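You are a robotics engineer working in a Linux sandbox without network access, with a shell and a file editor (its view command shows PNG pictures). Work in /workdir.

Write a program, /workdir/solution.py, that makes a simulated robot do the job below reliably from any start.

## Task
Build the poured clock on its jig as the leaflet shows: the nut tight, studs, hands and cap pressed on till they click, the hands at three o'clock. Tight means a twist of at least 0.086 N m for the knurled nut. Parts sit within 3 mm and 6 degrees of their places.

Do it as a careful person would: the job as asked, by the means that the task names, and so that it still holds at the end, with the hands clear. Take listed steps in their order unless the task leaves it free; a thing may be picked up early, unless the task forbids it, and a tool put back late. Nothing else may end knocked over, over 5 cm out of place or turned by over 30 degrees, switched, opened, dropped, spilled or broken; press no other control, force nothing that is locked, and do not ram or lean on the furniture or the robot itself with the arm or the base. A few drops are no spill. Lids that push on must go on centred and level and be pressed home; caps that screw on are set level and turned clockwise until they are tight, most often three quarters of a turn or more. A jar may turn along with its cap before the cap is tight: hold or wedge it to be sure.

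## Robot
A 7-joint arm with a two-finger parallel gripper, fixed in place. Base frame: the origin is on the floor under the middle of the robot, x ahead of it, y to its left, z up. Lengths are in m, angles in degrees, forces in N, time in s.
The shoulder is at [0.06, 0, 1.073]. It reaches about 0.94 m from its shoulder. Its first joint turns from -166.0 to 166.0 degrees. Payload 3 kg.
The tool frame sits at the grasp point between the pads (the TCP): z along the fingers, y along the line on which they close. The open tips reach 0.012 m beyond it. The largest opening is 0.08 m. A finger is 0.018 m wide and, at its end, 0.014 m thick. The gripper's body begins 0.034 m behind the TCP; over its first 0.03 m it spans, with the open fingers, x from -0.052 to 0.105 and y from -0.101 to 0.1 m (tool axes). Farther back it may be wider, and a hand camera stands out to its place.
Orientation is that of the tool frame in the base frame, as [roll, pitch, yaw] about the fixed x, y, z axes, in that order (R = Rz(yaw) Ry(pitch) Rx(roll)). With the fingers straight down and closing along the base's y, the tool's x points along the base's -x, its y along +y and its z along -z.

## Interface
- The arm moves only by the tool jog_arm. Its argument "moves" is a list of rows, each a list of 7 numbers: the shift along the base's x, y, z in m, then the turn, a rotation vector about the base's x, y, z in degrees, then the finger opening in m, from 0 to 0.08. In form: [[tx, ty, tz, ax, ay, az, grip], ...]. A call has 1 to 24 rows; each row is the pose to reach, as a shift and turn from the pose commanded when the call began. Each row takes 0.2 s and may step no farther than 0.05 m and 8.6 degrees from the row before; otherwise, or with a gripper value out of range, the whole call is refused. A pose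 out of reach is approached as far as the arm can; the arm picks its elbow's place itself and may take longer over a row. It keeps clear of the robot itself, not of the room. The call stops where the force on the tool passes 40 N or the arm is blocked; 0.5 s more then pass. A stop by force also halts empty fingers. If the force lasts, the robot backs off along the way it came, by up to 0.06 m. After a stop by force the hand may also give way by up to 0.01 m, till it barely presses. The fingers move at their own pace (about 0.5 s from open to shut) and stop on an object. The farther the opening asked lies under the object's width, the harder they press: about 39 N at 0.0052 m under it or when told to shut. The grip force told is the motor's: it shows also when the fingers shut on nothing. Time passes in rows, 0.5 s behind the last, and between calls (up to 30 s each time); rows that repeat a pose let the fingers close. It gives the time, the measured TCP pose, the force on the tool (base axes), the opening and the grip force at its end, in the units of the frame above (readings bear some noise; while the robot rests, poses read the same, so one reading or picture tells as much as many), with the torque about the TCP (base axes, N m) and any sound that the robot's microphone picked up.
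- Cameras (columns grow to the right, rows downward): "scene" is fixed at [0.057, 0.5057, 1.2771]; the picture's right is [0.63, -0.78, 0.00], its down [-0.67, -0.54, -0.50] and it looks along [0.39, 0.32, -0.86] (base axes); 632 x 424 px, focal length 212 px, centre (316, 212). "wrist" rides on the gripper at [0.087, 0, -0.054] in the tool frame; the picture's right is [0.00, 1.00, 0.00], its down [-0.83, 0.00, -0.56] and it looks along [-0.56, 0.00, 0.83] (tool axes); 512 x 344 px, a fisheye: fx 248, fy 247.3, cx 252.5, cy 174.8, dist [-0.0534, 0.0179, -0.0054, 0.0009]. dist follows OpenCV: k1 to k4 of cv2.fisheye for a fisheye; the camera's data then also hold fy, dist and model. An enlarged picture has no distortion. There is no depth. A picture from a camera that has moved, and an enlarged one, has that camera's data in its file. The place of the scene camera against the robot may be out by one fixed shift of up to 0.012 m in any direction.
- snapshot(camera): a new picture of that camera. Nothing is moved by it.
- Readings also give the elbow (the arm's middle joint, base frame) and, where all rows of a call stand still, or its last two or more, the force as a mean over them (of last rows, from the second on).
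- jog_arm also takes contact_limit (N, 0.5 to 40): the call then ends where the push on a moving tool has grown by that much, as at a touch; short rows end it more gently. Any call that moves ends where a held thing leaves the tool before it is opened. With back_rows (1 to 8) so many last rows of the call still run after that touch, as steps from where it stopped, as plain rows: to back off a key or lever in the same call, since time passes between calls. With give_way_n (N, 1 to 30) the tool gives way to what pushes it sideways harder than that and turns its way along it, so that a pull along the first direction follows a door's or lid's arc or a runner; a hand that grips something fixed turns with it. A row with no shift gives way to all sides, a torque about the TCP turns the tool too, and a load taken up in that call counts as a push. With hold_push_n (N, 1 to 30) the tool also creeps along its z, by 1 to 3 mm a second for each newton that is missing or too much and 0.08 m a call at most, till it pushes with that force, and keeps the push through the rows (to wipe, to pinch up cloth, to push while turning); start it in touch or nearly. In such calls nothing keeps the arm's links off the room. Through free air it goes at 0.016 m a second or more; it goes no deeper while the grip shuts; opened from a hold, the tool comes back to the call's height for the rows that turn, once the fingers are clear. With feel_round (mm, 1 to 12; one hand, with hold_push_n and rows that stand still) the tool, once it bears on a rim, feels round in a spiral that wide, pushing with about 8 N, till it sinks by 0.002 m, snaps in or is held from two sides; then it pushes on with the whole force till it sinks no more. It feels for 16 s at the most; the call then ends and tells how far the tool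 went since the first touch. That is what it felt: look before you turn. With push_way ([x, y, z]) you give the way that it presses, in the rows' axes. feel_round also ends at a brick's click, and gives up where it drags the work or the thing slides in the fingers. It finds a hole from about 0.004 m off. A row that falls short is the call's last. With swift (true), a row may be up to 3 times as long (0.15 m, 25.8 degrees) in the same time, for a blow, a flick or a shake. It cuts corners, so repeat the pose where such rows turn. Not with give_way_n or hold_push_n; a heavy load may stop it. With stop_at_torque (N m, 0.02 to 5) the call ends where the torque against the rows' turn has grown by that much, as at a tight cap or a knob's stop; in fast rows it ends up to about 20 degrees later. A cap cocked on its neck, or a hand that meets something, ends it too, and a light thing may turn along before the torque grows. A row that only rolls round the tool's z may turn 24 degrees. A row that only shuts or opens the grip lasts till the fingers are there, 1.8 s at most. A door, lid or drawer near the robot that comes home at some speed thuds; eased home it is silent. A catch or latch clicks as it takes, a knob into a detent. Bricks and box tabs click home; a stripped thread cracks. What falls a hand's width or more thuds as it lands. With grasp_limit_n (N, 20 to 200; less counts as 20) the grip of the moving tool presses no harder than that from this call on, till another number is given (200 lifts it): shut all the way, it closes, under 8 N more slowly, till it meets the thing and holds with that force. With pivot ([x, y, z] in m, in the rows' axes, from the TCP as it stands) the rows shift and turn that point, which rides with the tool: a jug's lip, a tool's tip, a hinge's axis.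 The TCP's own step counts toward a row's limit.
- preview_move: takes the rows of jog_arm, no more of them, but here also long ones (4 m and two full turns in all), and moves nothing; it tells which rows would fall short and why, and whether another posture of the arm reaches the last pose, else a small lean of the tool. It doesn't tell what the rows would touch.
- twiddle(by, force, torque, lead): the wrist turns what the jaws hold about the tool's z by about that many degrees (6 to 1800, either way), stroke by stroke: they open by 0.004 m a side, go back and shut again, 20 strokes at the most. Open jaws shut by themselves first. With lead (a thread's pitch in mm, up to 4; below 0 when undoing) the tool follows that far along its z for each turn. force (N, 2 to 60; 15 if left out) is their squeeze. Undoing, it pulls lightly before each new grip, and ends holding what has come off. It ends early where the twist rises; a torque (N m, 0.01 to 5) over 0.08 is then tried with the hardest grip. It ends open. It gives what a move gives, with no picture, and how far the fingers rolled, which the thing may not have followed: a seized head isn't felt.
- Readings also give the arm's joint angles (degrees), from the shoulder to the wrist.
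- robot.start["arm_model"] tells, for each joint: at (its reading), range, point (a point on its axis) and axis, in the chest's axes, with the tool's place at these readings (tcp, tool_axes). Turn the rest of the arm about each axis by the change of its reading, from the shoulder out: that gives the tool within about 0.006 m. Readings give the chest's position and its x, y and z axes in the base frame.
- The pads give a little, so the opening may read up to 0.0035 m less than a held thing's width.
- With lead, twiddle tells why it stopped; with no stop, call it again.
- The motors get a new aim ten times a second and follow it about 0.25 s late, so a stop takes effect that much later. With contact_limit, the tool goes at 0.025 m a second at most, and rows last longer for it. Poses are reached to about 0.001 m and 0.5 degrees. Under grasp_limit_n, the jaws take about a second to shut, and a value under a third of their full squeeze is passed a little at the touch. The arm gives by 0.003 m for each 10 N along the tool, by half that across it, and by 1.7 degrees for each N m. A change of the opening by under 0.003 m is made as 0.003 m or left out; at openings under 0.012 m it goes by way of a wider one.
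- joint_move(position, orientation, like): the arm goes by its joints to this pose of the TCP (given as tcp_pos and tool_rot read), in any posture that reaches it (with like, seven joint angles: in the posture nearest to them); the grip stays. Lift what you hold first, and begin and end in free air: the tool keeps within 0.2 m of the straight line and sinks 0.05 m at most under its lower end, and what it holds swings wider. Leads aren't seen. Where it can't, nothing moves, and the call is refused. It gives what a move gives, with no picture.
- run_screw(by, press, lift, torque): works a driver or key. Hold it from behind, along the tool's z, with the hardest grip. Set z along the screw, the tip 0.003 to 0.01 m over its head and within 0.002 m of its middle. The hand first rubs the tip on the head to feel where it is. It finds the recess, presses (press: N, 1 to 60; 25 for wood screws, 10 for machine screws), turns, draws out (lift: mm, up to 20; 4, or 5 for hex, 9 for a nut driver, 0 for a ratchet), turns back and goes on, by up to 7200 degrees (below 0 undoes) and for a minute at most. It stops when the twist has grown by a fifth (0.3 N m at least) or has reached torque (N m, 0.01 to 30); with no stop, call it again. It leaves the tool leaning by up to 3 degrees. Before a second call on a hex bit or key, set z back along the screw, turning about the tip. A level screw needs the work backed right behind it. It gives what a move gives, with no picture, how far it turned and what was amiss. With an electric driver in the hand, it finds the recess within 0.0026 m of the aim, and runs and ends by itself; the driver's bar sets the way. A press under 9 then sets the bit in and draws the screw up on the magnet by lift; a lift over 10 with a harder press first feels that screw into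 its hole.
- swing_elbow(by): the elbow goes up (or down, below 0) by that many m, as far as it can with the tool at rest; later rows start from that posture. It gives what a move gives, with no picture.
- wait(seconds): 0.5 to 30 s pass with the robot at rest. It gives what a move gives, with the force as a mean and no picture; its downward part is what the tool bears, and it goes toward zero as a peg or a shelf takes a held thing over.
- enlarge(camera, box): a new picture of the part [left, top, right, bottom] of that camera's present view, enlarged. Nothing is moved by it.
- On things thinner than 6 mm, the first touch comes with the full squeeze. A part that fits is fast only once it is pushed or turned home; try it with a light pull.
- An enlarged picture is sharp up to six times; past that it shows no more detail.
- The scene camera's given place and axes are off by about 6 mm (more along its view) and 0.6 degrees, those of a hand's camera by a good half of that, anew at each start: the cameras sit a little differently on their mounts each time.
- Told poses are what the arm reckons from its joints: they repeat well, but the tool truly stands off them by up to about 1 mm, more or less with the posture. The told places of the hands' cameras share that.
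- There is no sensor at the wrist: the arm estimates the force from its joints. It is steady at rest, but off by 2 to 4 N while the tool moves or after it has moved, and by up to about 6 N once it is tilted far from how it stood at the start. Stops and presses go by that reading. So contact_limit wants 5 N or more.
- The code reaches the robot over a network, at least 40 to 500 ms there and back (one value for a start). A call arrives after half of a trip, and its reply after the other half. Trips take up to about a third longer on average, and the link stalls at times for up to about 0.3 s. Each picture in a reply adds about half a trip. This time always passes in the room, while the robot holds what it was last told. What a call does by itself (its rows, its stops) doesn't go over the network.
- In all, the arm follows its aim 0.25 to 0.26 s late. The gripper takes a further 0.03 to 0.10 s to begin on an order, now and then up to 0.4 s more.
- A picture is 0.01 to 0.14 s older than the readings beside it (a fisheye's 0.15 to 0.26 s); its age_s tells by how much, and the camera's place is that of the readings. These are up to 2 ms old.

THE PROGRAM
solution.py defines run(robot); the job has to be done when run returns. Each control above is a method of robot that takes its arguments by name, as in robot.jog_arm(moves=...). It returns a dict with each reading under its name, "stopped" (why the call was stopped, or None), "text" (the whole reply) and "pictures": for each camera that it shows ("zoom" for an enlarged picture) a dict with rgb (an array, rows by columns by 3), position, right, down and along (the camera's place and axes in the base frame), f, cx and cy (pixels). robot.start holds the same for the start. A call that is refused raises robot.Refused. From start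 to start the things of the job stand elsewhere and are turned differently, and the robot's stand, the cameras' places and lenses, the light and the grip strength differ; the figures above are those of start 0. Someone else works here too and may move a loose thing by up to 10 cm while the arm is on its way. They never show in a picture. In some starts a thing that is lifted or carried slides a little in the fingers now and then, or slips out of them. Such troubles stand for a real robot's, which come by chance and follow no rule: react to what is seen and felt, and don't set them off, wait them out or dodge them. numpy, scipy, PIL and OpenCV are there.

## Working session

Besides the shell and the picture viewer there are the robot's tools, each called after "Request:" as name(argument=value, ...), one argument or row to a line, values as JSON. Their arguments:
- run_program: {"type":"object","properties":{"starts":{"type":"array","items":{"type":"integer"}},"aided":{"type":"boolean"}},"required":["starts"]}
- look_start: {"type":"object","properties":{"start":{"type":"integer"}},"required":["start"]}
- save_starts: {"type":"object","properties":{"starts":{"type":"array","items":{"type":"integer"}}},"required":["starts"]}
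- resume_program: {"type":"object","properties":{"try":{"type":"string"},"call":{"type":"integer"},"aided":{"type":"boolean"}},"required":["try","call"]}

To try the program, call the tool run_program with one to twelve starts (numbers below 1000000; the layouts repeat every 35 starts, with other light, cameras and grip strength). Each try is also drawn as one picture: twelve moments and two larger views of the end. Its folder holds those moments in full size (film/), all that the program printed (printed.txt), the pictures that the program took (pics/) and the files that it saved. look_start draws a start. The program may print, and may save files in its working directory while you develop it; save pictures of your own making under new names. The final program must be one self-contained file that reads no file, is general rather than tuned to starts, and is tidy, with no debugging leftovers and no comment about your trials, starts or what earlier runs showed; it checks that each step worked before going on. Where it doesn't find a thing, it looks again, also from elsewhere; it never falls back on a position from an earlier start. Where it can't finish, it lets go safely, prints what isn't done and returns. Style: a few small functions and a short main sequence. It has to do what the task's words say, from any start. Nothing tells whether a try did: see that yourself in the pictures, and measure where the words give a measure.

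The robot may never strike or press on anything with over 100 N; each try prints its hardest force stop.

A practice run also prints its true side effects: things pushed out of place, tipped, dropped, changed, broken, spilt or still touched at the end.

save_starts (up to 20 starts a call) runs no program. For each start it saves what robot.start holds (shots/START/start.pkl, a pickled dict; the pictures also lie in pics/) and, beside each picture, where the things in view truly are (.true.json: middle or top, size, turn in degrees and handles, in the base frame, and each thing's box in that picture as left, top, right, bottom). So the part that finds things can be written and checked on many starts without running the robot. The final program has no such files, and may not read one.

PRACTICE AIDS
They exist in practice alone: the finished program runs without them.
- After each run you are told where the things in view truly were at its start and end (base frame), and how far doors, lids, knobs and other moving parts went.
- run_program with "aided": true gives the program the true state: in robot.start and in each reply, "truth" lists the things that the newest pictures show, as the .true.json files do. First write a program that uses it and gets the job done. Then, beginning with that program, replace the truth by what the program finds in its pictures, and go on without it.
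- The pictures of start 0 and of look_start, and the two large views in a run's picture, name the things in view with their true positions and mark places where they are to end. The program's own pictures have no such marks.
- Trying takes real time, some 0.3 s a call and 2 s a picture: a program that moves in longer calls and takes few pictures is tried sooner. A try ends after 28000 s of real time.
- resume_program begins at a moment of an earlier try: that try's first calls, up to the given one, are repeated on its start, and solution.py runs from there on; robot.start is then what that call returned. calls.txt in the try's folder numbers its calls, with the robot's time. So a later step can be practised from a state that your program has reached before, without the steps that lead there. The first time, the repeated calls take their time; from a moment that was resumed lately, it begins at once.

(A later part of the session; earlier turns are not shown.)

```bash
cd /workdir && cat src/b_see.py src/c_kit.py
```

```text
# ---------------------------------------------------------------- pictures

def lens(picture, v):
    """Pixels of points that are given in the camera's axes."""
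    if picture.get('model') == 'fisheye':
        side = flat(v) + 1e-12
        angle = np.minimum(np.arctan2(side, v[..., 2]), 1.5)
        scale = angle * np.polyval([*picture['dist'][::-1], 1], angle ** 2) / side
    else:
        scale = 1 / np.maximum(v[..., 2], 1e-4)
    focal, middle = [picture['f'], picture.get('fy', picture['f'])], np.array([picture['cx'], picture['cy']])
    return v[..., :2] * scale[..., None] * focal + middle - 0.5


def camera_pose(picture):
    axes = np.array([picture['right'], picture['down'], picture['along']]).T
    return Pose(picture['position'], Rotation.from_matrix(axes).as_matrix())


class View:
    """A picture as tones: redness and blueness against the table's colour, and brightness."""

    def __init__(self, picture, camera, table=None):
        self.picture, self.camera = picture, camera
        red, green, blue = np.log(cv2.GaussianBlur(picture['rgb'].astype(np.float32), (0, 0), 0.6) + 8).transpose(2, 0, 1)
        self.image = np.dstack([red - green, blue - green, green])
        greenish = (red - green < -0.1) & (green > 4)
        self.table = np.median(self.image[greenish], axis=0) * [1, 1, 0] if table is None else table
        self.image -= self.table

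    def pixels(self, points):
        return lens(self.picture, self.camera.inverse() @ points)

    def sample(self, uv):
        return cv2.remap(self.image, uv.astype(np.float32), None, cv2.INTER_LINEAR, borderValue=(0, 0, 4.8)).transpose(2, 0, 1)

    def tones(self, points):
        return self.sample(self.pixels(points))


def ramp(value, zero, one):
    return np.clip((value - zero) / (one - zero), 0, 1)


# For each colour: how well tones suit it, and a measure that drops across a thing's outline.
GOLD = Record(share=lambda r, b, y: ramp(b, -0.3, -0.5) * ramp(y, 3.6, 3.9),
              shade=lambda r, b, y: 0.5 * r - np.maximum(b, -0.6))
WHITE = Record(share=lambda r, b, y: ramp(b - r, -0.32, -0.22) * ramp(r, 0.06, 0.13) * ramp(y, 4.3, 4.6),
               shade=lambda r, b, y: 2 * np.minimum(r, b - r + 0.35) + 0.5 * y)
CREAM = Record(share=lambda r, b, y: ramp(y + b, 4.6, 4.9) * ramp(r, 0.03, 0.1), shade=lambda r, b, y: y + b)
BLACK = Record(share=lambda r, b, y: ramp(y, 4.6, 4.3) * ramp(r, 0.03, 0.1), shade=lambda r, b, y: -y)
SOOT = Record(share=lambda r, b, y: ramp(y, 4.7, 4.2) * ramp(b - r, -0.35, -0.25) * ramp(r, 0.03, 0.1), shade=BLACK.shade)
DARK = Record(share=lambda r, b, y: ramp(y, 4.8, 3.5), shade=BLACK.shade)
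BRIGHT = Record(shade=lambda r, b, y: y)
UNLIKE_OUTSIDE = Record(shade=lambda r, b, y: np.abs(y - y[:, -2:-1]) + 2 * np.abs(r - r[:, -2:-1]))
WOOD = Record(share=lambda r, b, y: ramp(b - r, -0.22, -0.32) * ramp(y, 4.2, 4.5))
NOT_TABLE = Record(share=lambda r, b, y: ramp(np.hypot(r, b), 0.07, 0.14))
WOOD_ON_TABLE = Record(share=lambda *tones: WOOD.share(*tones) + NOT_TABLE.share(*tones) / 2)


class Eye:
    """The camera on the hand."""

    def __init__(self, arm):
        self.arm, self.table = arm, None
        self.optics = arm.robot.start['pictures']['wrist']
        self.told = self.mount = arm.pose.inverse() @ camera_pose(self.optics)

    def enlarge(self, box):
        picture = self.arm.robot.enlarge(camera='wrist', box=[int(b) for b in box])['pictures']['zoom']
        tool = Pose(self.arm.pose.pos, camera_pose(picture).axes @ self.told.axes.T)
        view = View(picture, tool @ self.mount, self.table)
        self.table, view.tool = view.table, tool
        return view

    def zoom(self, point, radius):
        """An enlarged picture of the surroundings of a point."""
        ring = point + radius * unit(np.arange(0, 360, 30.0))
        uv = lens(self.optics, (self.arm.pose @ self.mount).inverse() @ ring)
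        size = np.array(self.optics['rgb'].shape[1::-1])
        middle, half = np.clip((uv.min(0) + uv.max(0)) / 2, 20, size - 20), max(np.ptp(uv, axis=0).max() / 2, 20)
        return self.enlarge(np.clip([middle - half, middle + half], 0, size).ravel())


# ---------------------------------------------------------------- finding shapes

def around(point, radius, step):
    return point + grid((-radius, radius), (-radius, radius), 0, step)


def footprint(kind, axes, step):
    """A kernel that gives 1 where the kind's colour fills its outline from above, and not the margin."""
    margin = round(kind.margin / step)
    half = int(kind.size / step) + margin + 2
    inside = np.zeros((2 * half + 1, 2 * half + 1), np.uint8)
    for value, solids in ((1, kind.solids), (0, kind.holes)):
        for solid in solids:
            corners = ((solid @ axes.T)[:, :2] / step + half) * 16
            cv2.fillConvexPoly(inside, cv2.convexHull(corners.astype(np.int32)), value, shift=4)
    rim = cv2.dilate(inside, cv2.getStructuringElement(cv2.MORPH_ELLIPSE, (2 * margin + 1,) * 2)) - inside
    return (inside / inside.sum() - rim / rim.sum()).astype(np.float32)


def matches(views, kind, point, radius, step, postures, heights=(0,)):
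    """(score, pose) of the places round a point that look like the kind, best first."""
    kernels = [footprint(kind, axes, step) for axes in postures]
    planes = [around(point + z * UP, radius + len(kernels[0]) // 2 * step, step) for z in heights]
    seen = [np.mean([kind.colour.share(*view.tones(plane)) for view in views], axis=0) for plane in planes]
    scores = np.array([[cv2.filter2D(share, -1, kernel) for kernel in kernels] for share in seen])
    best = scores.max(axis=(0, 1)) * (np.abs(planes[0] - point)[..., :2].max(-1) <= radius)
    peaks = (best == ndimage.maximum_filter(best, len(kernels[0]) // 3)) & (best > 0.25)
    found = []
    for row, column in zip(*np.nonzero(peaks)):
        height, posture = divmod(scores[..., row, column].argmax(), len(postures))
        found.append((best[row, column], Pose(planes[height][row, column], postures[posture])))
    return sorted(found, key=lambda match: -match[0])


def outline(view, solids):
    """Marks along the solids' joint outline in a picture: their weights on all corners, and their normals."""
    pixels = [view.pixels(solid).astype(np.float32) for solid in solids]
    hulls = [cv2.convexHull(uv, returnPoints=False)[:, 0] for uv in pixels]
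    firsts = np.cumsum([0] + [len(solid) for solid in solids])
    size = np.array(view.image.shape[1::-1])
    weights, normals = [], []
    for k, (corners, a) in enumerate(zip(pixels, hulls)):
        b = np.roll(a, -1)
        sides = corners[b] - corners[a]
        ends = np.cumsum(flat(sides))
        spots = np.linspace(0, ends[-1], int(np.clip(ends[-1] / 4, 24, 300)), endpoint=False)
        side = np.searchsorted(ends, spots, side='right')
        share = 1 - (ends[side] - spots) / flat(sides)[side]
        uv = corners[a[side]] + share[:, None] * sides[side]
        free = np.all((uv > 3) & (uv < size - 4), axis=1)
        for other in set(range(len(solids))) - {k}:
            hull = pixels[other][hulls[other]]
            free &= [cv2.pointPolygonTest(hull, (x, y), True) < -2 for x, y in uv.tolist()]
        mix = np.zeros((len(spots), firsts[-1]))
        mix[np.arange(len(spots)), firsts[k] + a[side]] = 1 - share
        mix[np.arange(len(spots)), firsts[k] + b[side]] = share
        weights.append(mix[free])
        normals.append((sides[side] / flat(sides)[side, None] @ [[0, -1], [1, 0]])[free])
    return np.concatenate(weights), np.concatenate(normals)


def trace(view, kind, pose, reach):
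    """The edges that a picture shows within reach of the outline of a kind in this pose."""
    mix, normals = outline(view, [pose @ solid for solid in kind.solids])
    if not len(mix):
        return None
    marks = mix @ np.concatenate(kind.solids)
    scale = (view.camera.inverse() @ pose @ marks)[:, 2] / view.picture['f']
    across = np.linspace(-1, 1, 41)
    steps = across * np.maximum(reach / scale, 3)[:, None]
    uv = view.pixels(pose @ marks)
    lines = uv[:, None] + steps[..., None] * normals[:, None]
    strips = [view.sample(lines + shift * normals[:, None, ::-1] * [1, -1]) for shift in (-1.5, 0, 1.5)]
    drop = -ndimage.gaussian_filter1d(kind.colour.shade(*np.mean(strips, axis=0)), 1.5, axis=1, order=1) * (1 - across ** 2 / 2)
    near = np.abs(np.arange(41) - drop.argmax(1)[:, None]) < 5
    peak = np.maximum(drop - drop.max(1, keepdims=True) / 2, 0) * near + 1e-12
    found = uv + normals * ((peak * steps).sum(1) / peak.sum(1))[:, None]
    return Record(view=view, marks=marks, found=found, pull=normals * scale[:, None], contrast=ramp((drop * near).sum(1), 0, 0.15))


def fit(views, kind, guess, spread, reaches=(0.003, 0.001, 0.0006)):
    """The pose whose outline suits the pictures, and the share of that outline which they show.

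    spread tells how far the pose may stray from the guess along and about its own axes."""
    def gaps(trial):
        pose = guess.nudged(trial * spread)
        return np.concatenate([((t.view.pixels(pose @ t.marks) - t.found) * t.pull).sum(1) for t in traces])

    values = np.zeros(6)
    for reach in reaches:
        traces = list(filter(None, [trace(view, kind, guess.nudged(values * spread), reach) for view in views]))
        if not traces:
            return guess, 0.0
        contrast, gap, change = np.concatenate([t.contrast for t in traces]), gaps(values), np.zeros(6)
        slopes = np.array([(gaps(values + d) - gap) * 100 for d in np.eye(6) / 100]).T
        for leeway in reach * np.array([1, 0.5, 0.3, 0.2, 0.15, 0.15]):
            trust = (contrast / (1 + ((gap + slopes @ change) / leeway) ** 2) ** 2)[:, None] * slopes / 0.0005 ** 2
            change = -np.linalg.solve(trust.T @ slopes + np.eye(6), trust.T @ gap + values)
        values = values + change
    pixel = np.concatenate([flat(t.pull) for t in traces])
    return guess.nudged(values * spread), np.mean(contrast * (np.abs(gaps(values)) < 0.00025 + pixel))


# ---------------------------------------------------------------- the kit

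def disc(radius, *heights, at=(0.0, 0.0)):
    """Corners of a disc, or with two heights of a cylinder."""
    return np.concatenate([radius * unit(np.arange(0, 360, 10.0)) + [*at, z] for z in heights])


def block(xs, ys, zs):
    return np.array(list(product(xs, ys, zs)))


def all_round(step, axes=np.eye(3)):
    return [turned(0, 0, yaw) @ axes for yaw in range(0, 360, step)]


def grips(width, tips=-0.0015, turns=range(0, 360, 15), x=0.0):
    """Ways to grip a part: the tool's yaw, the width between the pads, and where the fingertips go."""
    return [(turn, width, np.array([x, 0, tips])) for turn in turns]


def kind(name, colour, solids, holes=(), margin=0.003, postures=(np.eye(3),), **traits):
    """A kind of thing, made of convex solids. A part's origin is the middle of where it is gripped.

    squeeze: the opening asked to hold it; seat: its origin's height once it is fitted; snug: how far over
    its seat it first bears when it has found its way in; stance: how it rests."""
    corners = np.concatenate(solids)
    traits = {'squeeze': 0.0, 'snug': 0.002, 'stance': 'upright', **traits}
    return Record(name=name, colour=colour, solids=solids, holes=holes, margin=margin, postures=postures,
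                  corners=corners, size=np.linalg.norm(corners, axis=1).max(), top=corners[:, 2].max(),
                  bottom=corners[:, 2].min(), width=np.ptp(corners[:, 1]), **traits)


def on_its_side(upright):
    """The kind fallen over, with its foot toward x."""
    length, low = upright.top - upright.bottom, 0.002 - upright.width / 2
    ways = grips(upright.width, low, (0, 180), 0.002) + grips(length, low, (90, 270), length / 2 - upright.top)
    return kind(upright.name, upright.colour, [solid @ turned(0, 90, 0) for solid in upright.solids],
                postures=all_round(10), grips=ways + grips(0.009, 0.0032, (90, 270)), stance='lying')


def on_its_head(upright):
    return kind(upright.name, upright.colour, [solid * [1, 1, -1] for solid in upright.solids],
                grips=upright.grips, stance='inverted')


def ring(name, colour, width, thickness, tips, **traits):
    return kind(name, colour, [disc(width / 2, -thickness / 2, thickness / 2)], [disc(0.0042, 0)],
                grips=grips(width, tips), **traits)


def stud(name, colour, width):
    head = np.concatenate([disc(width / 2, -0.0045, 0.0037), disc(width / 2 - 0.0008, 0.0045)])
    peg = np.concatenate([disc(0.0025, -0.0045, -0.0097), disc(0.0015, -0.0115)])
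    return kind(name, colour, [head, peg], grips=grips(width), seat=0.7895, snug=0.0059)


def hand(name, length, bore, seat):
    widths = (0.006, 0.003), (0.72 * length, 0.0045), (length, 0.0004)
    blade = np.concatenate([block([x], (-y, y), (-0.001, 0.001)) for x, y in widths])
    return kind(name, WHITE, [disc(0.007, -0.003, 0.003), blade], [disc(bore / 2, 0)], postures=all_round(6),
                grips=grips(0.014, -0.0025, (0, 180)), seat=seat, snug=0.005)


NEST_TOP, PLATE_TOP, RACK_TOP, REST_TOP, FACE_TOP, SPINDLE_TOP = 0.763, 0.758, 0.754, 0.772, 0.785, 0.816
WALLS = [block(xs, ys, (-0.005, 0)) for xs, ys in (
    ((-0.034, 0.034), (-0.034, -0.029)), ((-0.034, -0.029), (-0.034, 0.034)), ((0.029, 0.034), (-0.034, 0.034)),
    ((-0.034, -0.0095), (0.029, 0.034)), ((0.0095, 0.034), (0.029, 0.034)))]
POSTS = [disc(radius, -0.005, top, at=(side * x, y)) for side in (-1, 1) for radius, top, x, y in (
    (0.006, 0.0125, 0.031, 0.0664), (0.006, 0.0125, 0.0707, 0.019), (0.006, 0.0125, 0.046, -0.046), (0.004, 0.025, 0.0288, -0.081))]
POSTS.append(disc(0.006, -0.005, 0.0125, at=(0, -0.08)))
NEST = kind('nest', BLACK, WALLS + POSTS, margin=0.006, postures=all_round(3))
PLATE = kind('jig', WOOD_ON_TABLE, [block((-0.085, 0.085), (-0.095, 0.095), [0])], margin=0.03, postures=all_round(15)[:12])
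LEAFLET_FOOT = kind('leaflet', NOT_TABLE, [block((-0.12, 0.12), (0, 0.01), [0])], margin=0.01)
RACK_HOLE = kind('hole', DARK, [disc(0.0032, 0)], margin=0.004)

HOURS = 0.06 * unit(90 - 30.0 * np.arange(13))
HALVES = [np.concatenate([disc(0.0625, -0.008, 0, at=(x, 0.0292)), block([0], [-0.1034], (-0.008, 0))]) for x in (-0.0442, 0.0442)]
FACE = kind('face', BLACK, HALVES, margin=0.015, postures=all_round(5))
RINGS = kind('face', CREAM, [disc(0.0046, 0) + mark for mark in HOURS[1:]], [disc(0.0027, 0) + mark for mark in HOURS[1:]])

CASE = np.concatenate([block((-0.028, 0.028), (-0.0265, 0.0265), (-0.0163, -0.0033)),
                       block((-0.0265, 0.0265), (-0.028, 0.028), (-0.0163, -0.0033)),
                       block((-0.0265, 0.0265), (-0.0265, 0.0265), (-0.0178, -0.0018))])
MOVEMENT = kind('movement', BLACK, [CASE], margin=0.006, postures=all_round(6)[:15], grips=grips(0.008, 0.003), seat=0.774)
SPINDLE = kind('spindle', BRIGHT, [disc(0.004, 0.013, 0.020), disc(0.00275, 0.020, 0.0295), disc(0.0017, 0.0295, 0.042)])
TAB_HOLE = kind('tab', UNLIKE_OUTSIDE, [disc(0.004, -0.0152, at=(0, 0.0402))])
RUBBER = ring('rubber washer', SOOT, 0.028, 0.003, tips=-0.003, squeeze=0.024, seat=0.7755)
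BRASS = ring('brass washer', GOLD, 0.020, 0.0016, tips=-0.0023, squeeze=0.017, seat=0.7858)
NUT = ring('nut', GOLD, 0.0218, 0.008, tips=-0.003, seat=0.7903)
GOLD_STUD = stud('gold stud', GOLD, 0.015)
WHITE_STUD = stud('white stud', WHITE, 0.012)
HOUR_HAND = hand('hour hand', 0.040, 0.0055, 0.7992)
MINUTE_HAND = hand('minute hand', 0.054, 0.0034, 0.8065)
CAP = kind('cap', GOLD, [np.concatenate([disc(0.006, -0.0045, 0.0045), disc(0.002, 0.0063)])],
           grips=grips(0.012, -0.002), seat=0.815, snug=0.004)
FALLEN = [*map(on_its_side, (GOLD_STUD, WHITE_STUD, CAP)), *map(on_its_head, (GOLD_STUD, WHITE_STUD))]
PARTS = [MOVEMENT, RUBBER, BRASS, NUT, GOLD_STUD, WHITE_STUD, HOUR_HAND, MINUTE_HAND, CAP, *FALLEN]
```

```bash
cd /workdir && cat src/d_find.py
```

```text
# ---------------------------------------------------------------- looking for things

SPOTS = [(0.0, 0.06), (0.27, 0.06), (0.27, -0.12), (0.0, -0.12), (-0.25, -0.12), (-0.25, 0.04)]
SPREAD = np.array([0.002, 0.002, 0.003, 1.5, 1.5, 4.0])
LOOSE = np.array([0.003, 0.003, 0.005, 20.0, 20.0, 6.0])


class Bench:
    """The arm and its camera, with what is known of the work."""

    def __init__(self, robot):
        self.arm = Arm(robot)
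        self.eye = Eye(self.arm)
        self.jig = self.spindle = self.face = self.held = self.dropped = None
        self.surveys, self.fitted = {}, []

    def look(self, point, radius, height=0.15, lean=20, pitch=0, side=0.0, turn=0):
        """A picture of a point's surroundings, seen from this high and lean degrees off the vertical."""
        yaw = self.jig.yaw + 90 + turn
        sight = UP - np.tan(np.radians(lean)) * unit(yaw) + side / height * unit(yaw - 90)
        axes = tool_axes(yaw, pitch)
        for rise in np.arange(height, height + 0.2, 0.01):
            tool = within_reach(Pose(point + rise * sight - axes @ self.eye.mount.pos, axes), point)
            if self.arm.is_clear(tool):
                break
        self.arm.travel(tool)
        return self.eye.zoom(point, radius)

    def stereo(self, point, radius):
        return [self.look(point, radius, side=side) for side in (-0.04, 0.04)]

    def survey(self, spot):
        self.surveys[spot] = self.look(self.jig @ [*spot, 0.755], 0.2, height=0.36, lean=3, pitch=20)

    def is_loose(self, point):
        return all(flat(point - place) > 0.01 for place in self.fitted)

    def sightings(self, spot, kind, z=0.755):
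        """(score, pose) of what looks like a loose thing of this kind in the last survey from a spot."""
        view, middle, found = self.surveys[spot], self.jig @ [*spot, z], []
        face, leaflet = (self.arm.things.get(name, UP[None]) for name in ('face', 'leaflet'))
        painted = view.pixels(face), view.pixels(leaflet)
        for score, pose in matches([view], kind, middle, 0.22, max(kind.margin / 3, kind.size / 27), kind.postures):
            on_face, on_leaflet = (flat(pixels - view.pixels(pose.pos)).min() < 8 for pixels in painted)
            if on_face and kind is not FACE:
                ray = view.camera.pos - pose.pos
                score, pose = 0.85 * score, pose + ray * (face[0, 2] + kind.top - z) / ray[2]
            if np.abs((pose.pos - middle) @ self.jig.axes).max() < 0.165 and not on_leaflet and self.is_loose(pose.pos):
                found.append((score, pose))
        return sorted(found, key=lambda sighting: -sighting[0])

    def search(self, kind, z=0.755):
        """Yields what may be the kind. It looks anew from each spot, the most promising first."""
        def promise(spot):
            return max([score for score, _ in self.sightings(spot, kind, z)], default=0)

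        for least in (0.55, 0.25):
            for spot in sorted(self.surveys, key=promise, reverse=True):
                self.survey(spot)
                yield from [pose for score, pose in self.sightings(spot, kind, z)[:4] if score > least]


def find_jig(bench):
    """Takes the jig from the scene camera's picture, then its nest from close by."""
    for attempt in range(3):
        scene = bench.arm.robot.snapshot(camera='scene')['pictures']['scene']
        plates = matches([View(scene, camera_pose(scene))], PLATE, at_height(SHOULDER, PLATE_TOP), 0.85, 0.006, PLATE.postures)
        for _, plate in plates[attempt:attempt + 1]:
            bench.jig = level(plate.pos, bearing(plate.pos - SHOULDER) - 105)
            view = bench.look(plate.pos, 0.18, height=0.34, lean=3, pitch=20)
            for score, nest in matches([view], NEST, at_height(plate.pos, NEST_TOP), 0.09, 0.002, NEST.postures)[:1]:
                if score > 0.45:
                    return place_jig(bench, nest)
    raise Trouble('the jig was not found')


def place_jig(bench, nest):
    bench.jig = level(at_height(nest.pos, 0), nest.yaw)
    plate = grid((-0.085, 0.085), (-0.1, 0.09), PLATE_TOP, 0.006).reshape(-1, 3)
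    lugs = grid((-0.105, 0.105), (-0.016, 0.006), TABLE + 0.007, 0.005).reshape(-1, 3)
    bench.arm.things['jig'] = bench.jig @ np.concatenate([plate, lugs, np.concatenate(POSTS)[::3] + NEST_TOP * UP])


def measure_jig(bench):
    guess = bench.jig + NEST_TOP * UP
    views = [bench.look(guess.pos, 0.1, height=0.22, lean=5, pitch=20, turn=turn) for turn in (0, 90)]
    nest, quality = fit(views, NEST, guess, [0.004, 0.004, 0.0005, 0.01, 0.01, 2], (0.005, 0.003, 0.001, 0.0006))
    if quality < 0.3:
        raise Trouble('the nest does not show where it should')
    place_jig(bench, nest)


def find_leaflet(bench):
    """The leaflet leans back from a foot line behind the jig."""
    postures = [turned(0, 0, bench.jig.yaw + yaw) for yaw in range(-14, 15)]
    slope = grid((-0.5, 0.5), (0, 0.2), 0, 0.008).reshape(-1, 3)
    slope[:, 2] = slope[:, 1] / 0.72
    feet = matches([bench.surveys[SPOTS[0]]], LEAFLET_FOOT, bench.jig @ [0.03, 0.19, TABLE], 0.055, 0.002, postures)
    bench.arm.things['leaflet'] = (feet[0][1] if feet else bench.jig @ Pose([0, 0.15, TABLE])) @ slope


def face_points(face):
    points = grid((-0.11, 0.11), (-0.11, 0.1), 0, 0.005).reshape(-1, 3)
    hulls = [cv2.convexHull(half[:, :2].astype(np.float32)) for half in HALVES]
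    return face @ [p for p in points if any(cv2.pointPolygonTest(hull, tuple(p[:2]), True) > -0.002 for hull in hulls)]


def ring_pose(views, guess):
    """The face's pose by the white rings round its twelve holes."""
    postures = [turned(0, 0, guess.yaw + yaw) for yaw in (-3, -1.5, 0, 1.5, 3)]
    for _, rough in matches(views, RINGS, guess.pos, 0.015, 0.001, postures, np.arange(-3, 4) * 0.003)[:1]:
        pose, quality = fit(views, RINGS, rough, [0.002, 0.002, 0.003, 1, 1, 1], (0.0015, 0.0008, 0.0005))
        if quality > 0.6:
            return pose
    raise Trouble('the face does not show where it should')


def find_face(bench):
    """The face on its rest, by its outline."""
    for rough in bench.search(FACE, REST_TOP + 0.008):
        view = bench.look(rough.pos, 0.13, height=0.26, lean=5, pitch=20)
        for _, rough in matches([view], FACE, rough.pos, 0.03, 0.003, FACE.postures)[:1]:
            face, quality = fit([view], FACE, rough, [0.005, 0.005, 0.004, 0.01, 0.01, 4], (0.006, 0.003, 0.0015))
            if quality > 0.25:
                face = level(at_height(face.pos, REST_TOP + 0.008), face.yaw)
                bench.arm.things['face'] = face_points(face)
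                return face
    raise Trouble('the face was not found')


def calibrate(bench):
    """Finds how the camera truly sits on the hand, from the face's rings seen from all sides."""
    face, eye = find_face(bench), bench.eye
    views = [bench.look(face.pos, 0.075, *stand) for stand in (
        (0.16, 20, 0, 0, -60), (0.21, 0, 20, 0, 0), (0.15, 20, 0, -0.06, 0), (0.15, 20, 0, 0.06, 0), (0.14, 25, 0, 0, 60), (0.17, 20, 0, 0, 140))]
    seen = [view.pixels(ring_pose([view], face) @ HOURS) for view in views]

    def gaps(v):
        mount, marks = eye.told.nudged(v[:6]), face.nudged([v[6], v[7], 0, 0, 0, v[8]]) @ HOURS
        errors = [(lens(view.picture, (view.tool @ mount).inverse() @ marks) - uv) / view.picture['f'] for view, uv in zip(views, seen)]
        return np.concatenate([np.ravel(errors), v[:3] / 10, v[3:6] / 1000])

    best = least_squares(gaps, np.zeros(9), x_scale=[0.001] * 3 + [0.3] * 3 + [0.001, 0.001, 1])
    if np.std(best.fun) > 0.003:
        raise Trouble('the face moved between the pictures')
    eye.mount = eye.told.nudged(best.x[:6])


def tab_side(views, movement):
    """The movement's pose with its y axis toward the tab."""
    poses = [movement @ Pose(axes=axes) for axes in all_round(90)]
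    return max(poses, key=lambda pose: fit(views, TAB_HOLE, pose, [0.001, 0.001, 0.002, 0.01, 0.01, 0.01], (0.0015, 0.0008))[1])


def best_fit(views, kind, rough):
    """The pose near a rough one that suits the pictures best; one that leans has to suit them clearly better."""
    pose, quality = fit(views, kind, rough, SPREAD)
    fits = [(level(pose.pos, pose.yaw), quality)]
    if quality < 0.85 and kind.stance == 'upright':
        for lean in (0, 0), (25, 0), (-25, 0), (0, 25), (0, -25):
            pose, quality = fit(views, kind, rough.nudged([0, 0, 0, *lean, 0]), LOOSE, np.linspace(0.005, 0.0006, 6))
            fits.append((pose, quality - 0.15))
    return max(fits, key=lambda found: found[1])


def examine(bench, kind, point):
    """The part that stands or lies near a point, if it is more like this kind than like any other."""
    views, parts = bench.stereo(point, kind.size + 0.025), []
    for shape in [shape for shape in PARTS if shape.colour is kind.colour]:
        step = max(shape.margin / 5, shape.size / 35)
        roughs = [rough for _, rough in matches(views, shape, point, 0.015, step, shape.postures, np.arange(-4, 7) * 0.004)]
        for rough in [rough for rough in roughs if bench.is_loose(rough.pos) or flat(rough.pos - point) < 0.004][:1]:
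            pose, quality = best_fit(views, shape, rough)
            pose = tab_side(views, pose) if kind is MOVEMENT else pose
            parts.append(Record(kind=shape, pose=pose, views=views, quality=quality))
    part = max(parts, key=lambda part: part.quality, default=None)
    return part if part and part.quality > 0.6 and part.kind.name == kind.name else None


def find(bench, kind, goal):
    """A loose part of this kind. One that was dropped may have fallen into its goal, or near where it was lost."""
    dropped, bench.dropped = bench.dropped, None
    first = []
    if dropped is not None:
        bench.survey(tuple((bench.jig.inverse() @ dropped)[:2]))
        first = [Pose(goal)] if flat(dropped - goal) < 0.02 else []
    for sighting in chain(first, bench.search(kind)):
        part = examine(bench, kind, sighting.pos)
        if part:
            return part
    raise Trouble(f'no {kind.name} was found')


def on_wood(view, point):
    return WOOD.share(*view.tones(point + disc(0.012, 0)[None])).mean() > 0.6


def free_rack_hole(bench):
    """An empty hole in the rack, one toward its front if it may be."""
    for middle in (0.2, -0.03), (0.2, -0.09), (0.2, 0.05):
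        view = bench.look(bench.jig @ [*middle, RACK_TOP], 0.14, height=0.25, lean=3, pitch=20)
        holes = matches([view], RACK_HOLE, bench.jig @ [*middle, RACK_TOP], 0.12, 0.001, RACK_HOLE.postures)
        places = [bench.jig.inverse() @ hole.pos for score, hole in holes if score > 0.4 and on_wood(view, hole.pos)]
        for place in sorted([place for place in places if 0.14 < place[0] < 0.275], key=lambda place: place[1]):
            guess = Pose(bench.jig @ place)
            hole, quality = fit(bench.stereo(guess.pos, 0.02), RACK_HOLE, guess, [0.002, 0.002, 0.001, 0.01, 0.01, 0.01])
            if quality > 0.7 and abs(hole.pos[2] - RACK_TOP) < 0.002:
                return at_height(hole.pos, RACK_TOP)
    raise Trouble('the rack shows no free hole')


def clutter(bench, part):
    """Points on the wood and the other parts that the pictures show beside a part; the jig's flat lugs are none."""
    points = []
    for z, colours in ((RACK_TOP, [WOOD]), (part.pose.pos[2] + 0.003, [GOLD, WHITE])):
        plane = around(at_height(part.pose.pos, z), 0.035, 0.0015)
        taken = np.min([sum(colour.share(*view.tones(plane)) for colour in colours) for view in part.views], axis=0) > 0.6
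        lugs = np.all(np.abs((bench.jig.inverse() @ plane)[..., :2] + [0, 0.005]) < [0.11, 0.016], axis=-1)
        points += list(plane[ndimage.binary_opening(taken) & ~lugs])
    for view, solid in product(part.views, part.kind.solids):
        hull = cv2.convexHull(view.pixels(part.pose @ solid).astype(np.float32))
        points = [p for p in points if cv2.pointPolygonTest(hull, tuple(view.pixels(p)), True) < -5]
    return np.reshape(points, (-1, 3))
```

```bash
cd /workdir && cat src/e_handle.py
```

```text
# ---------------------------------------------------------------- taking and placing

PLAY = 0.008


def awkwardness(tool, opening, obstacles):
    """How badly a pose of the tool suits the room round it and the arm."""
    near = obstacles[(flat(obstacles - tool.pos) < 0.2) & (obstacles[:, 2] > tool.pos[2] - TIPS - 0.0005)]
    crowding = np.maximum(0.005 - clearances(tool, opening, near), 0).sum()
    lowness = max(0.765 - (tool @ [[0.112, 0, -0.042], [0, -0.102, -0.035], [0, 0.102, -0.035]])[:, 2].min(), 0)
    twist = wrist_turn(tool)
    return 1000 * (crowding + 5 * lowness + max(overreach(tool), 0)) + 3 * (twist / 135) ** 8 + abs(twist + 60) / 200


def choose_grip(bench, part, goals):
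    """The tool's pose in the part's frame, and the width there, that suit best where it lies and at one of its goals."""
    obstacles, nothing = np.concatenate([bench.arm.obstacles(), clutter(bench, part)]), np.zeros((0, 3))
    options = []
    for (turn, width, tips), pitch in product(part.kind.grips, (0, -8, 8, -16, 16)):
        middle = Pose(tips, tool_axes(turn, pitch)) @ Pose([0, 0, -TIPS])
        later = min(awkwardness(goal @ middle, 0, nothing) for goal in goals)
        askew = abs(pitch) / 8 + 60 * abs((part.pose @ middle).axes[2, 1]) + 100 * tips[2]
        for shift in (0, -0.005, 0.005):
            grip = middle @ Pose([shift, 0, 0])
            dip = max(tips[2] - 0.001 - (grip @ [[-0.009, 0, TIPS], [0.009, 0, TIPS]])[:, 2].min(), 0)
            cost = awkwardness(part.pose @ (grip + dip * UP), width + PLAY, obstacles) + 300 * abs(shift) + 1000 * dip
            options.append((cost + later + askew, grip + dip * UP, width))
    return min(options, key=lambda option: option[0])[1:]


def take(bench, part, grip, width):
    """Grips a part after a last look at it, and lifts it."""
    arm, kind = bench.arm, part.kind
    arm.travel(part.pose @ grip + 0.045 * UP, width + PLAY)
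    view = bench.eye.zoom(part.pose.pos, kind.size + 0.008)
    pose, _ = fit([*part.views, view], kind, part.pose, SPREAD, (0.0015, 0.0008))
    if fit([view], kind, pose, SPREAD / 4, [0.001])[1] < 0.3:
        raise Trouble('it is no longer where it was')
    pose = Pose(pose.pos, turned(0, 0, pose.yaw - part.pose.yaw) @ part.pose.axes)
    if arm.sink(pose @ grip) > max(0.0025, -(grip @ [0, 0, TIPS])[2]):
        reach = (width + PLAY) / 2 + 0.007
        arm.things[tuple(arm.pose.pos)] = arm.pose @ block((-0.005, 0.005), (-reach, reach), [TIPS])
        raise Trouble('the fingers met something')
    arm.set_grip(kind.squeeze)
    hold = arm.pose.inverse() @ pose
    bench.held = Record(kind=kind, width=width, hold=Pose(hold.pos * [1, 0, 1], hold.axes), home=arm.aim)
    arm.rise()
    check_grip(bench)


def check_grip(bench):
    if not -0.0045 < bench.arm.opening - bench.held.width < 0.002 or bench.arm.reply['grip_force'] < 3:
        raise Trouble('it is not in the fingers')


def look_at_held(bench):
    """Finds how the part sits in the fingers now."""
    held, tool = bench.held, bench.arm.pose
    check_grip(bench)
    view = bench.eye.zoom(tool @ held.hold.pos, held.kind.size + 0.006)
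    pose, quality = fit([view], held.kind, view.tool @ held.hold, [0.0006, 0.0006, 0.002, 1.5, 1.5, 3])
    if quality > 0.4:
        held.hold = view.tool.inverse() @ pose


def lower(bench, goals, rim, snug):
    """Lowers the held part past the height of a rim into the handiest goal; gives the tool's pose for that goal."""
    arm, held = bench.arm, bench.held
    goal = min(goals, key=lambda goal: awkwardness(goal @ held.hold.inverse(), held.width + PLAY, arm.obstacles()))
    over = (rim + 0.003 - (goal @ held.kind.corners)[:, 2].min()) * UP
    arm.travel(goal @ held.hold.inverse() + over + 0.012 * UP)
    look_at_held(bench)
    tool = goal @ held.hold.inverse()
    arm.move(tool + over, step=0.005, rest=1)
    arm.settle()
    for attempt in range(4):
        if attempt:
            arm.follow([(arm.aim, arm.grip)] * 3, hold_push_n=9, feel_round=1 + attempt, push_way=[0, 0, -1])
            tool = Pose(at_height(arm.pose.pos, tool.pos[2]), tool.axes)
        if arm.pose.pos[2] < tool.pos[2] or arm.sink(tool, 6) < snug:
            return tool
    raise Trouble('it did not find its way in')


def release(bench):
    bench.arm.set_grip(bench.held.width + PLAY)
    bench.held = None


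def carry(bench, part, goals, rim, snug):
    """Takes a part and lowers it into one of its goals, still held."""
    take(bench, part, *choose_grip(bench, part, goals))
    bench.arm.heard = ''
    return lower(bench, goals, rim, snug)


def stand_up(bench, part):
    """Lays a fallen part in the open, takes it with a tipped hand and tips that back; a stud goes into the rack.

    One that stands on its head is only laid on its side. Gives where the part is put."""
    kind, jig = part.kind, bench.jig
    spot, racked = jig @ [0, -0.175, TABLE], kind.stance == 'lying' and 'stud' in kind.name
    foot = free_rack_hole(bench) - 0.005 * UP if racked else spot
    carry(bench, part, [level(spot - kind.bottom * UP, jig.yaw + 75)], TABLE, 0.004)
    release(bench)
    part = examine(bench, kind, spot + 0.015 * UP)
    if not part or part.kind is not kind:
        raise Trouble('it rolled away')
    if kind.stance == 'inverted':
        part.pose = level(part.pose.pos, jig.yaw + 75)
    heel = -0.0045 if kind.stance == 'lying' else -0.002
    take(bench, part, Pose([heel, 0, kind.bottom], tool_axes(180, 47)) @ Pose([0.009, 0, -TIPS]), kind.width)
    goal = level(foot, jig.yaw - 90) @ Pose([0.0007, 0, 0], turned(0, 73, 0)) @ Pose([-kind.corners[:, 0].max(), 0, 0])
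    lower(bench, [goal], foot[2] + 0.005, 0.003 if racked else 0.008)
    release(bench)
    return at_height(foot, 0.755)


def put_in(bench, kind, goals, rim):
    """Finds a part of this kind and lowers it into its place, still held."""
    part = find(bench, kind, goals[0].pos)
    for _ in range(2):
        if part and part.kind is not kind:
            part = examine(bench, kind, stand_up(bench, part))
    if not part or part.kind is not kind:
        raise Trouble('it did not stay upright')
    return carry(bench, part, goals, rim, kind.snug)


def press(arm, tool):
    """Presses ever harder toward this pose of the tool until something snaps or slides, then eases off."""
    for depth in np.arange(1, 7) * 0.003:
        if 'snap' in arm.heard or arm.reply['force'][2] > 26 or arm.pose.pos[2] < tool.pos[2] - 0.0015:
            break
        arm.move(tool + -depth * UP, step=0.0012, contact_limit=32)
    arm.move(Pose(at_height(tool.pos, arm.pose.pos[2]), tool.axes))
    return 'snap' in arm.heard


def touch(arm, point, opening, force=6):
    """Sets the fingertips, this far apart, down on what lies under a point; gives how far over the point that is."""
    tool = Pose(point + TIPS * UP, tool_axes(attitude(arm.aim)[2]))
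    arm.move(raised(arm.aim, tool.pos[2] + 0.014))
    arm.move(within_reach(tool, point) + 0.014 * UP)
    arm.set_grip(opening)
    arm.sink(arm.aim + -0.018 * UP, force)
    return arm.pose.pos[2] - tool.pos[2]


def let_go(bench):
    """Puts back what is still in the fingers, or notes where it was lost, and lifts the hand clear."""
    arm, held = bench.arm, bench.held
    bench.held = None
    if held and arm.opening > held.kind.squeeze + 0.003 and 'left the tool' not in str(arm.reply['stopped']):
        arm.travel(held.home + 0.02 * UP)
        arm.sink(held.home)
    if held:
        bench.dropped = arm.pose.pos
    arm.set_grip(min(max(arm.opening + PLAY, 0.02), 0.08))
    arm.rise()


def persist(bench, step, *details):
    """Does a step, and after trouble does it again from its start."""
    for _ in range(4):
        try:
            return step(bench, *details)
        except Trouble as trouble:
            print(f'{step.__name__}: {trouble}')
            let_go(bench)
    raise Trouble(f'{step.__name__} failed again and again')
```

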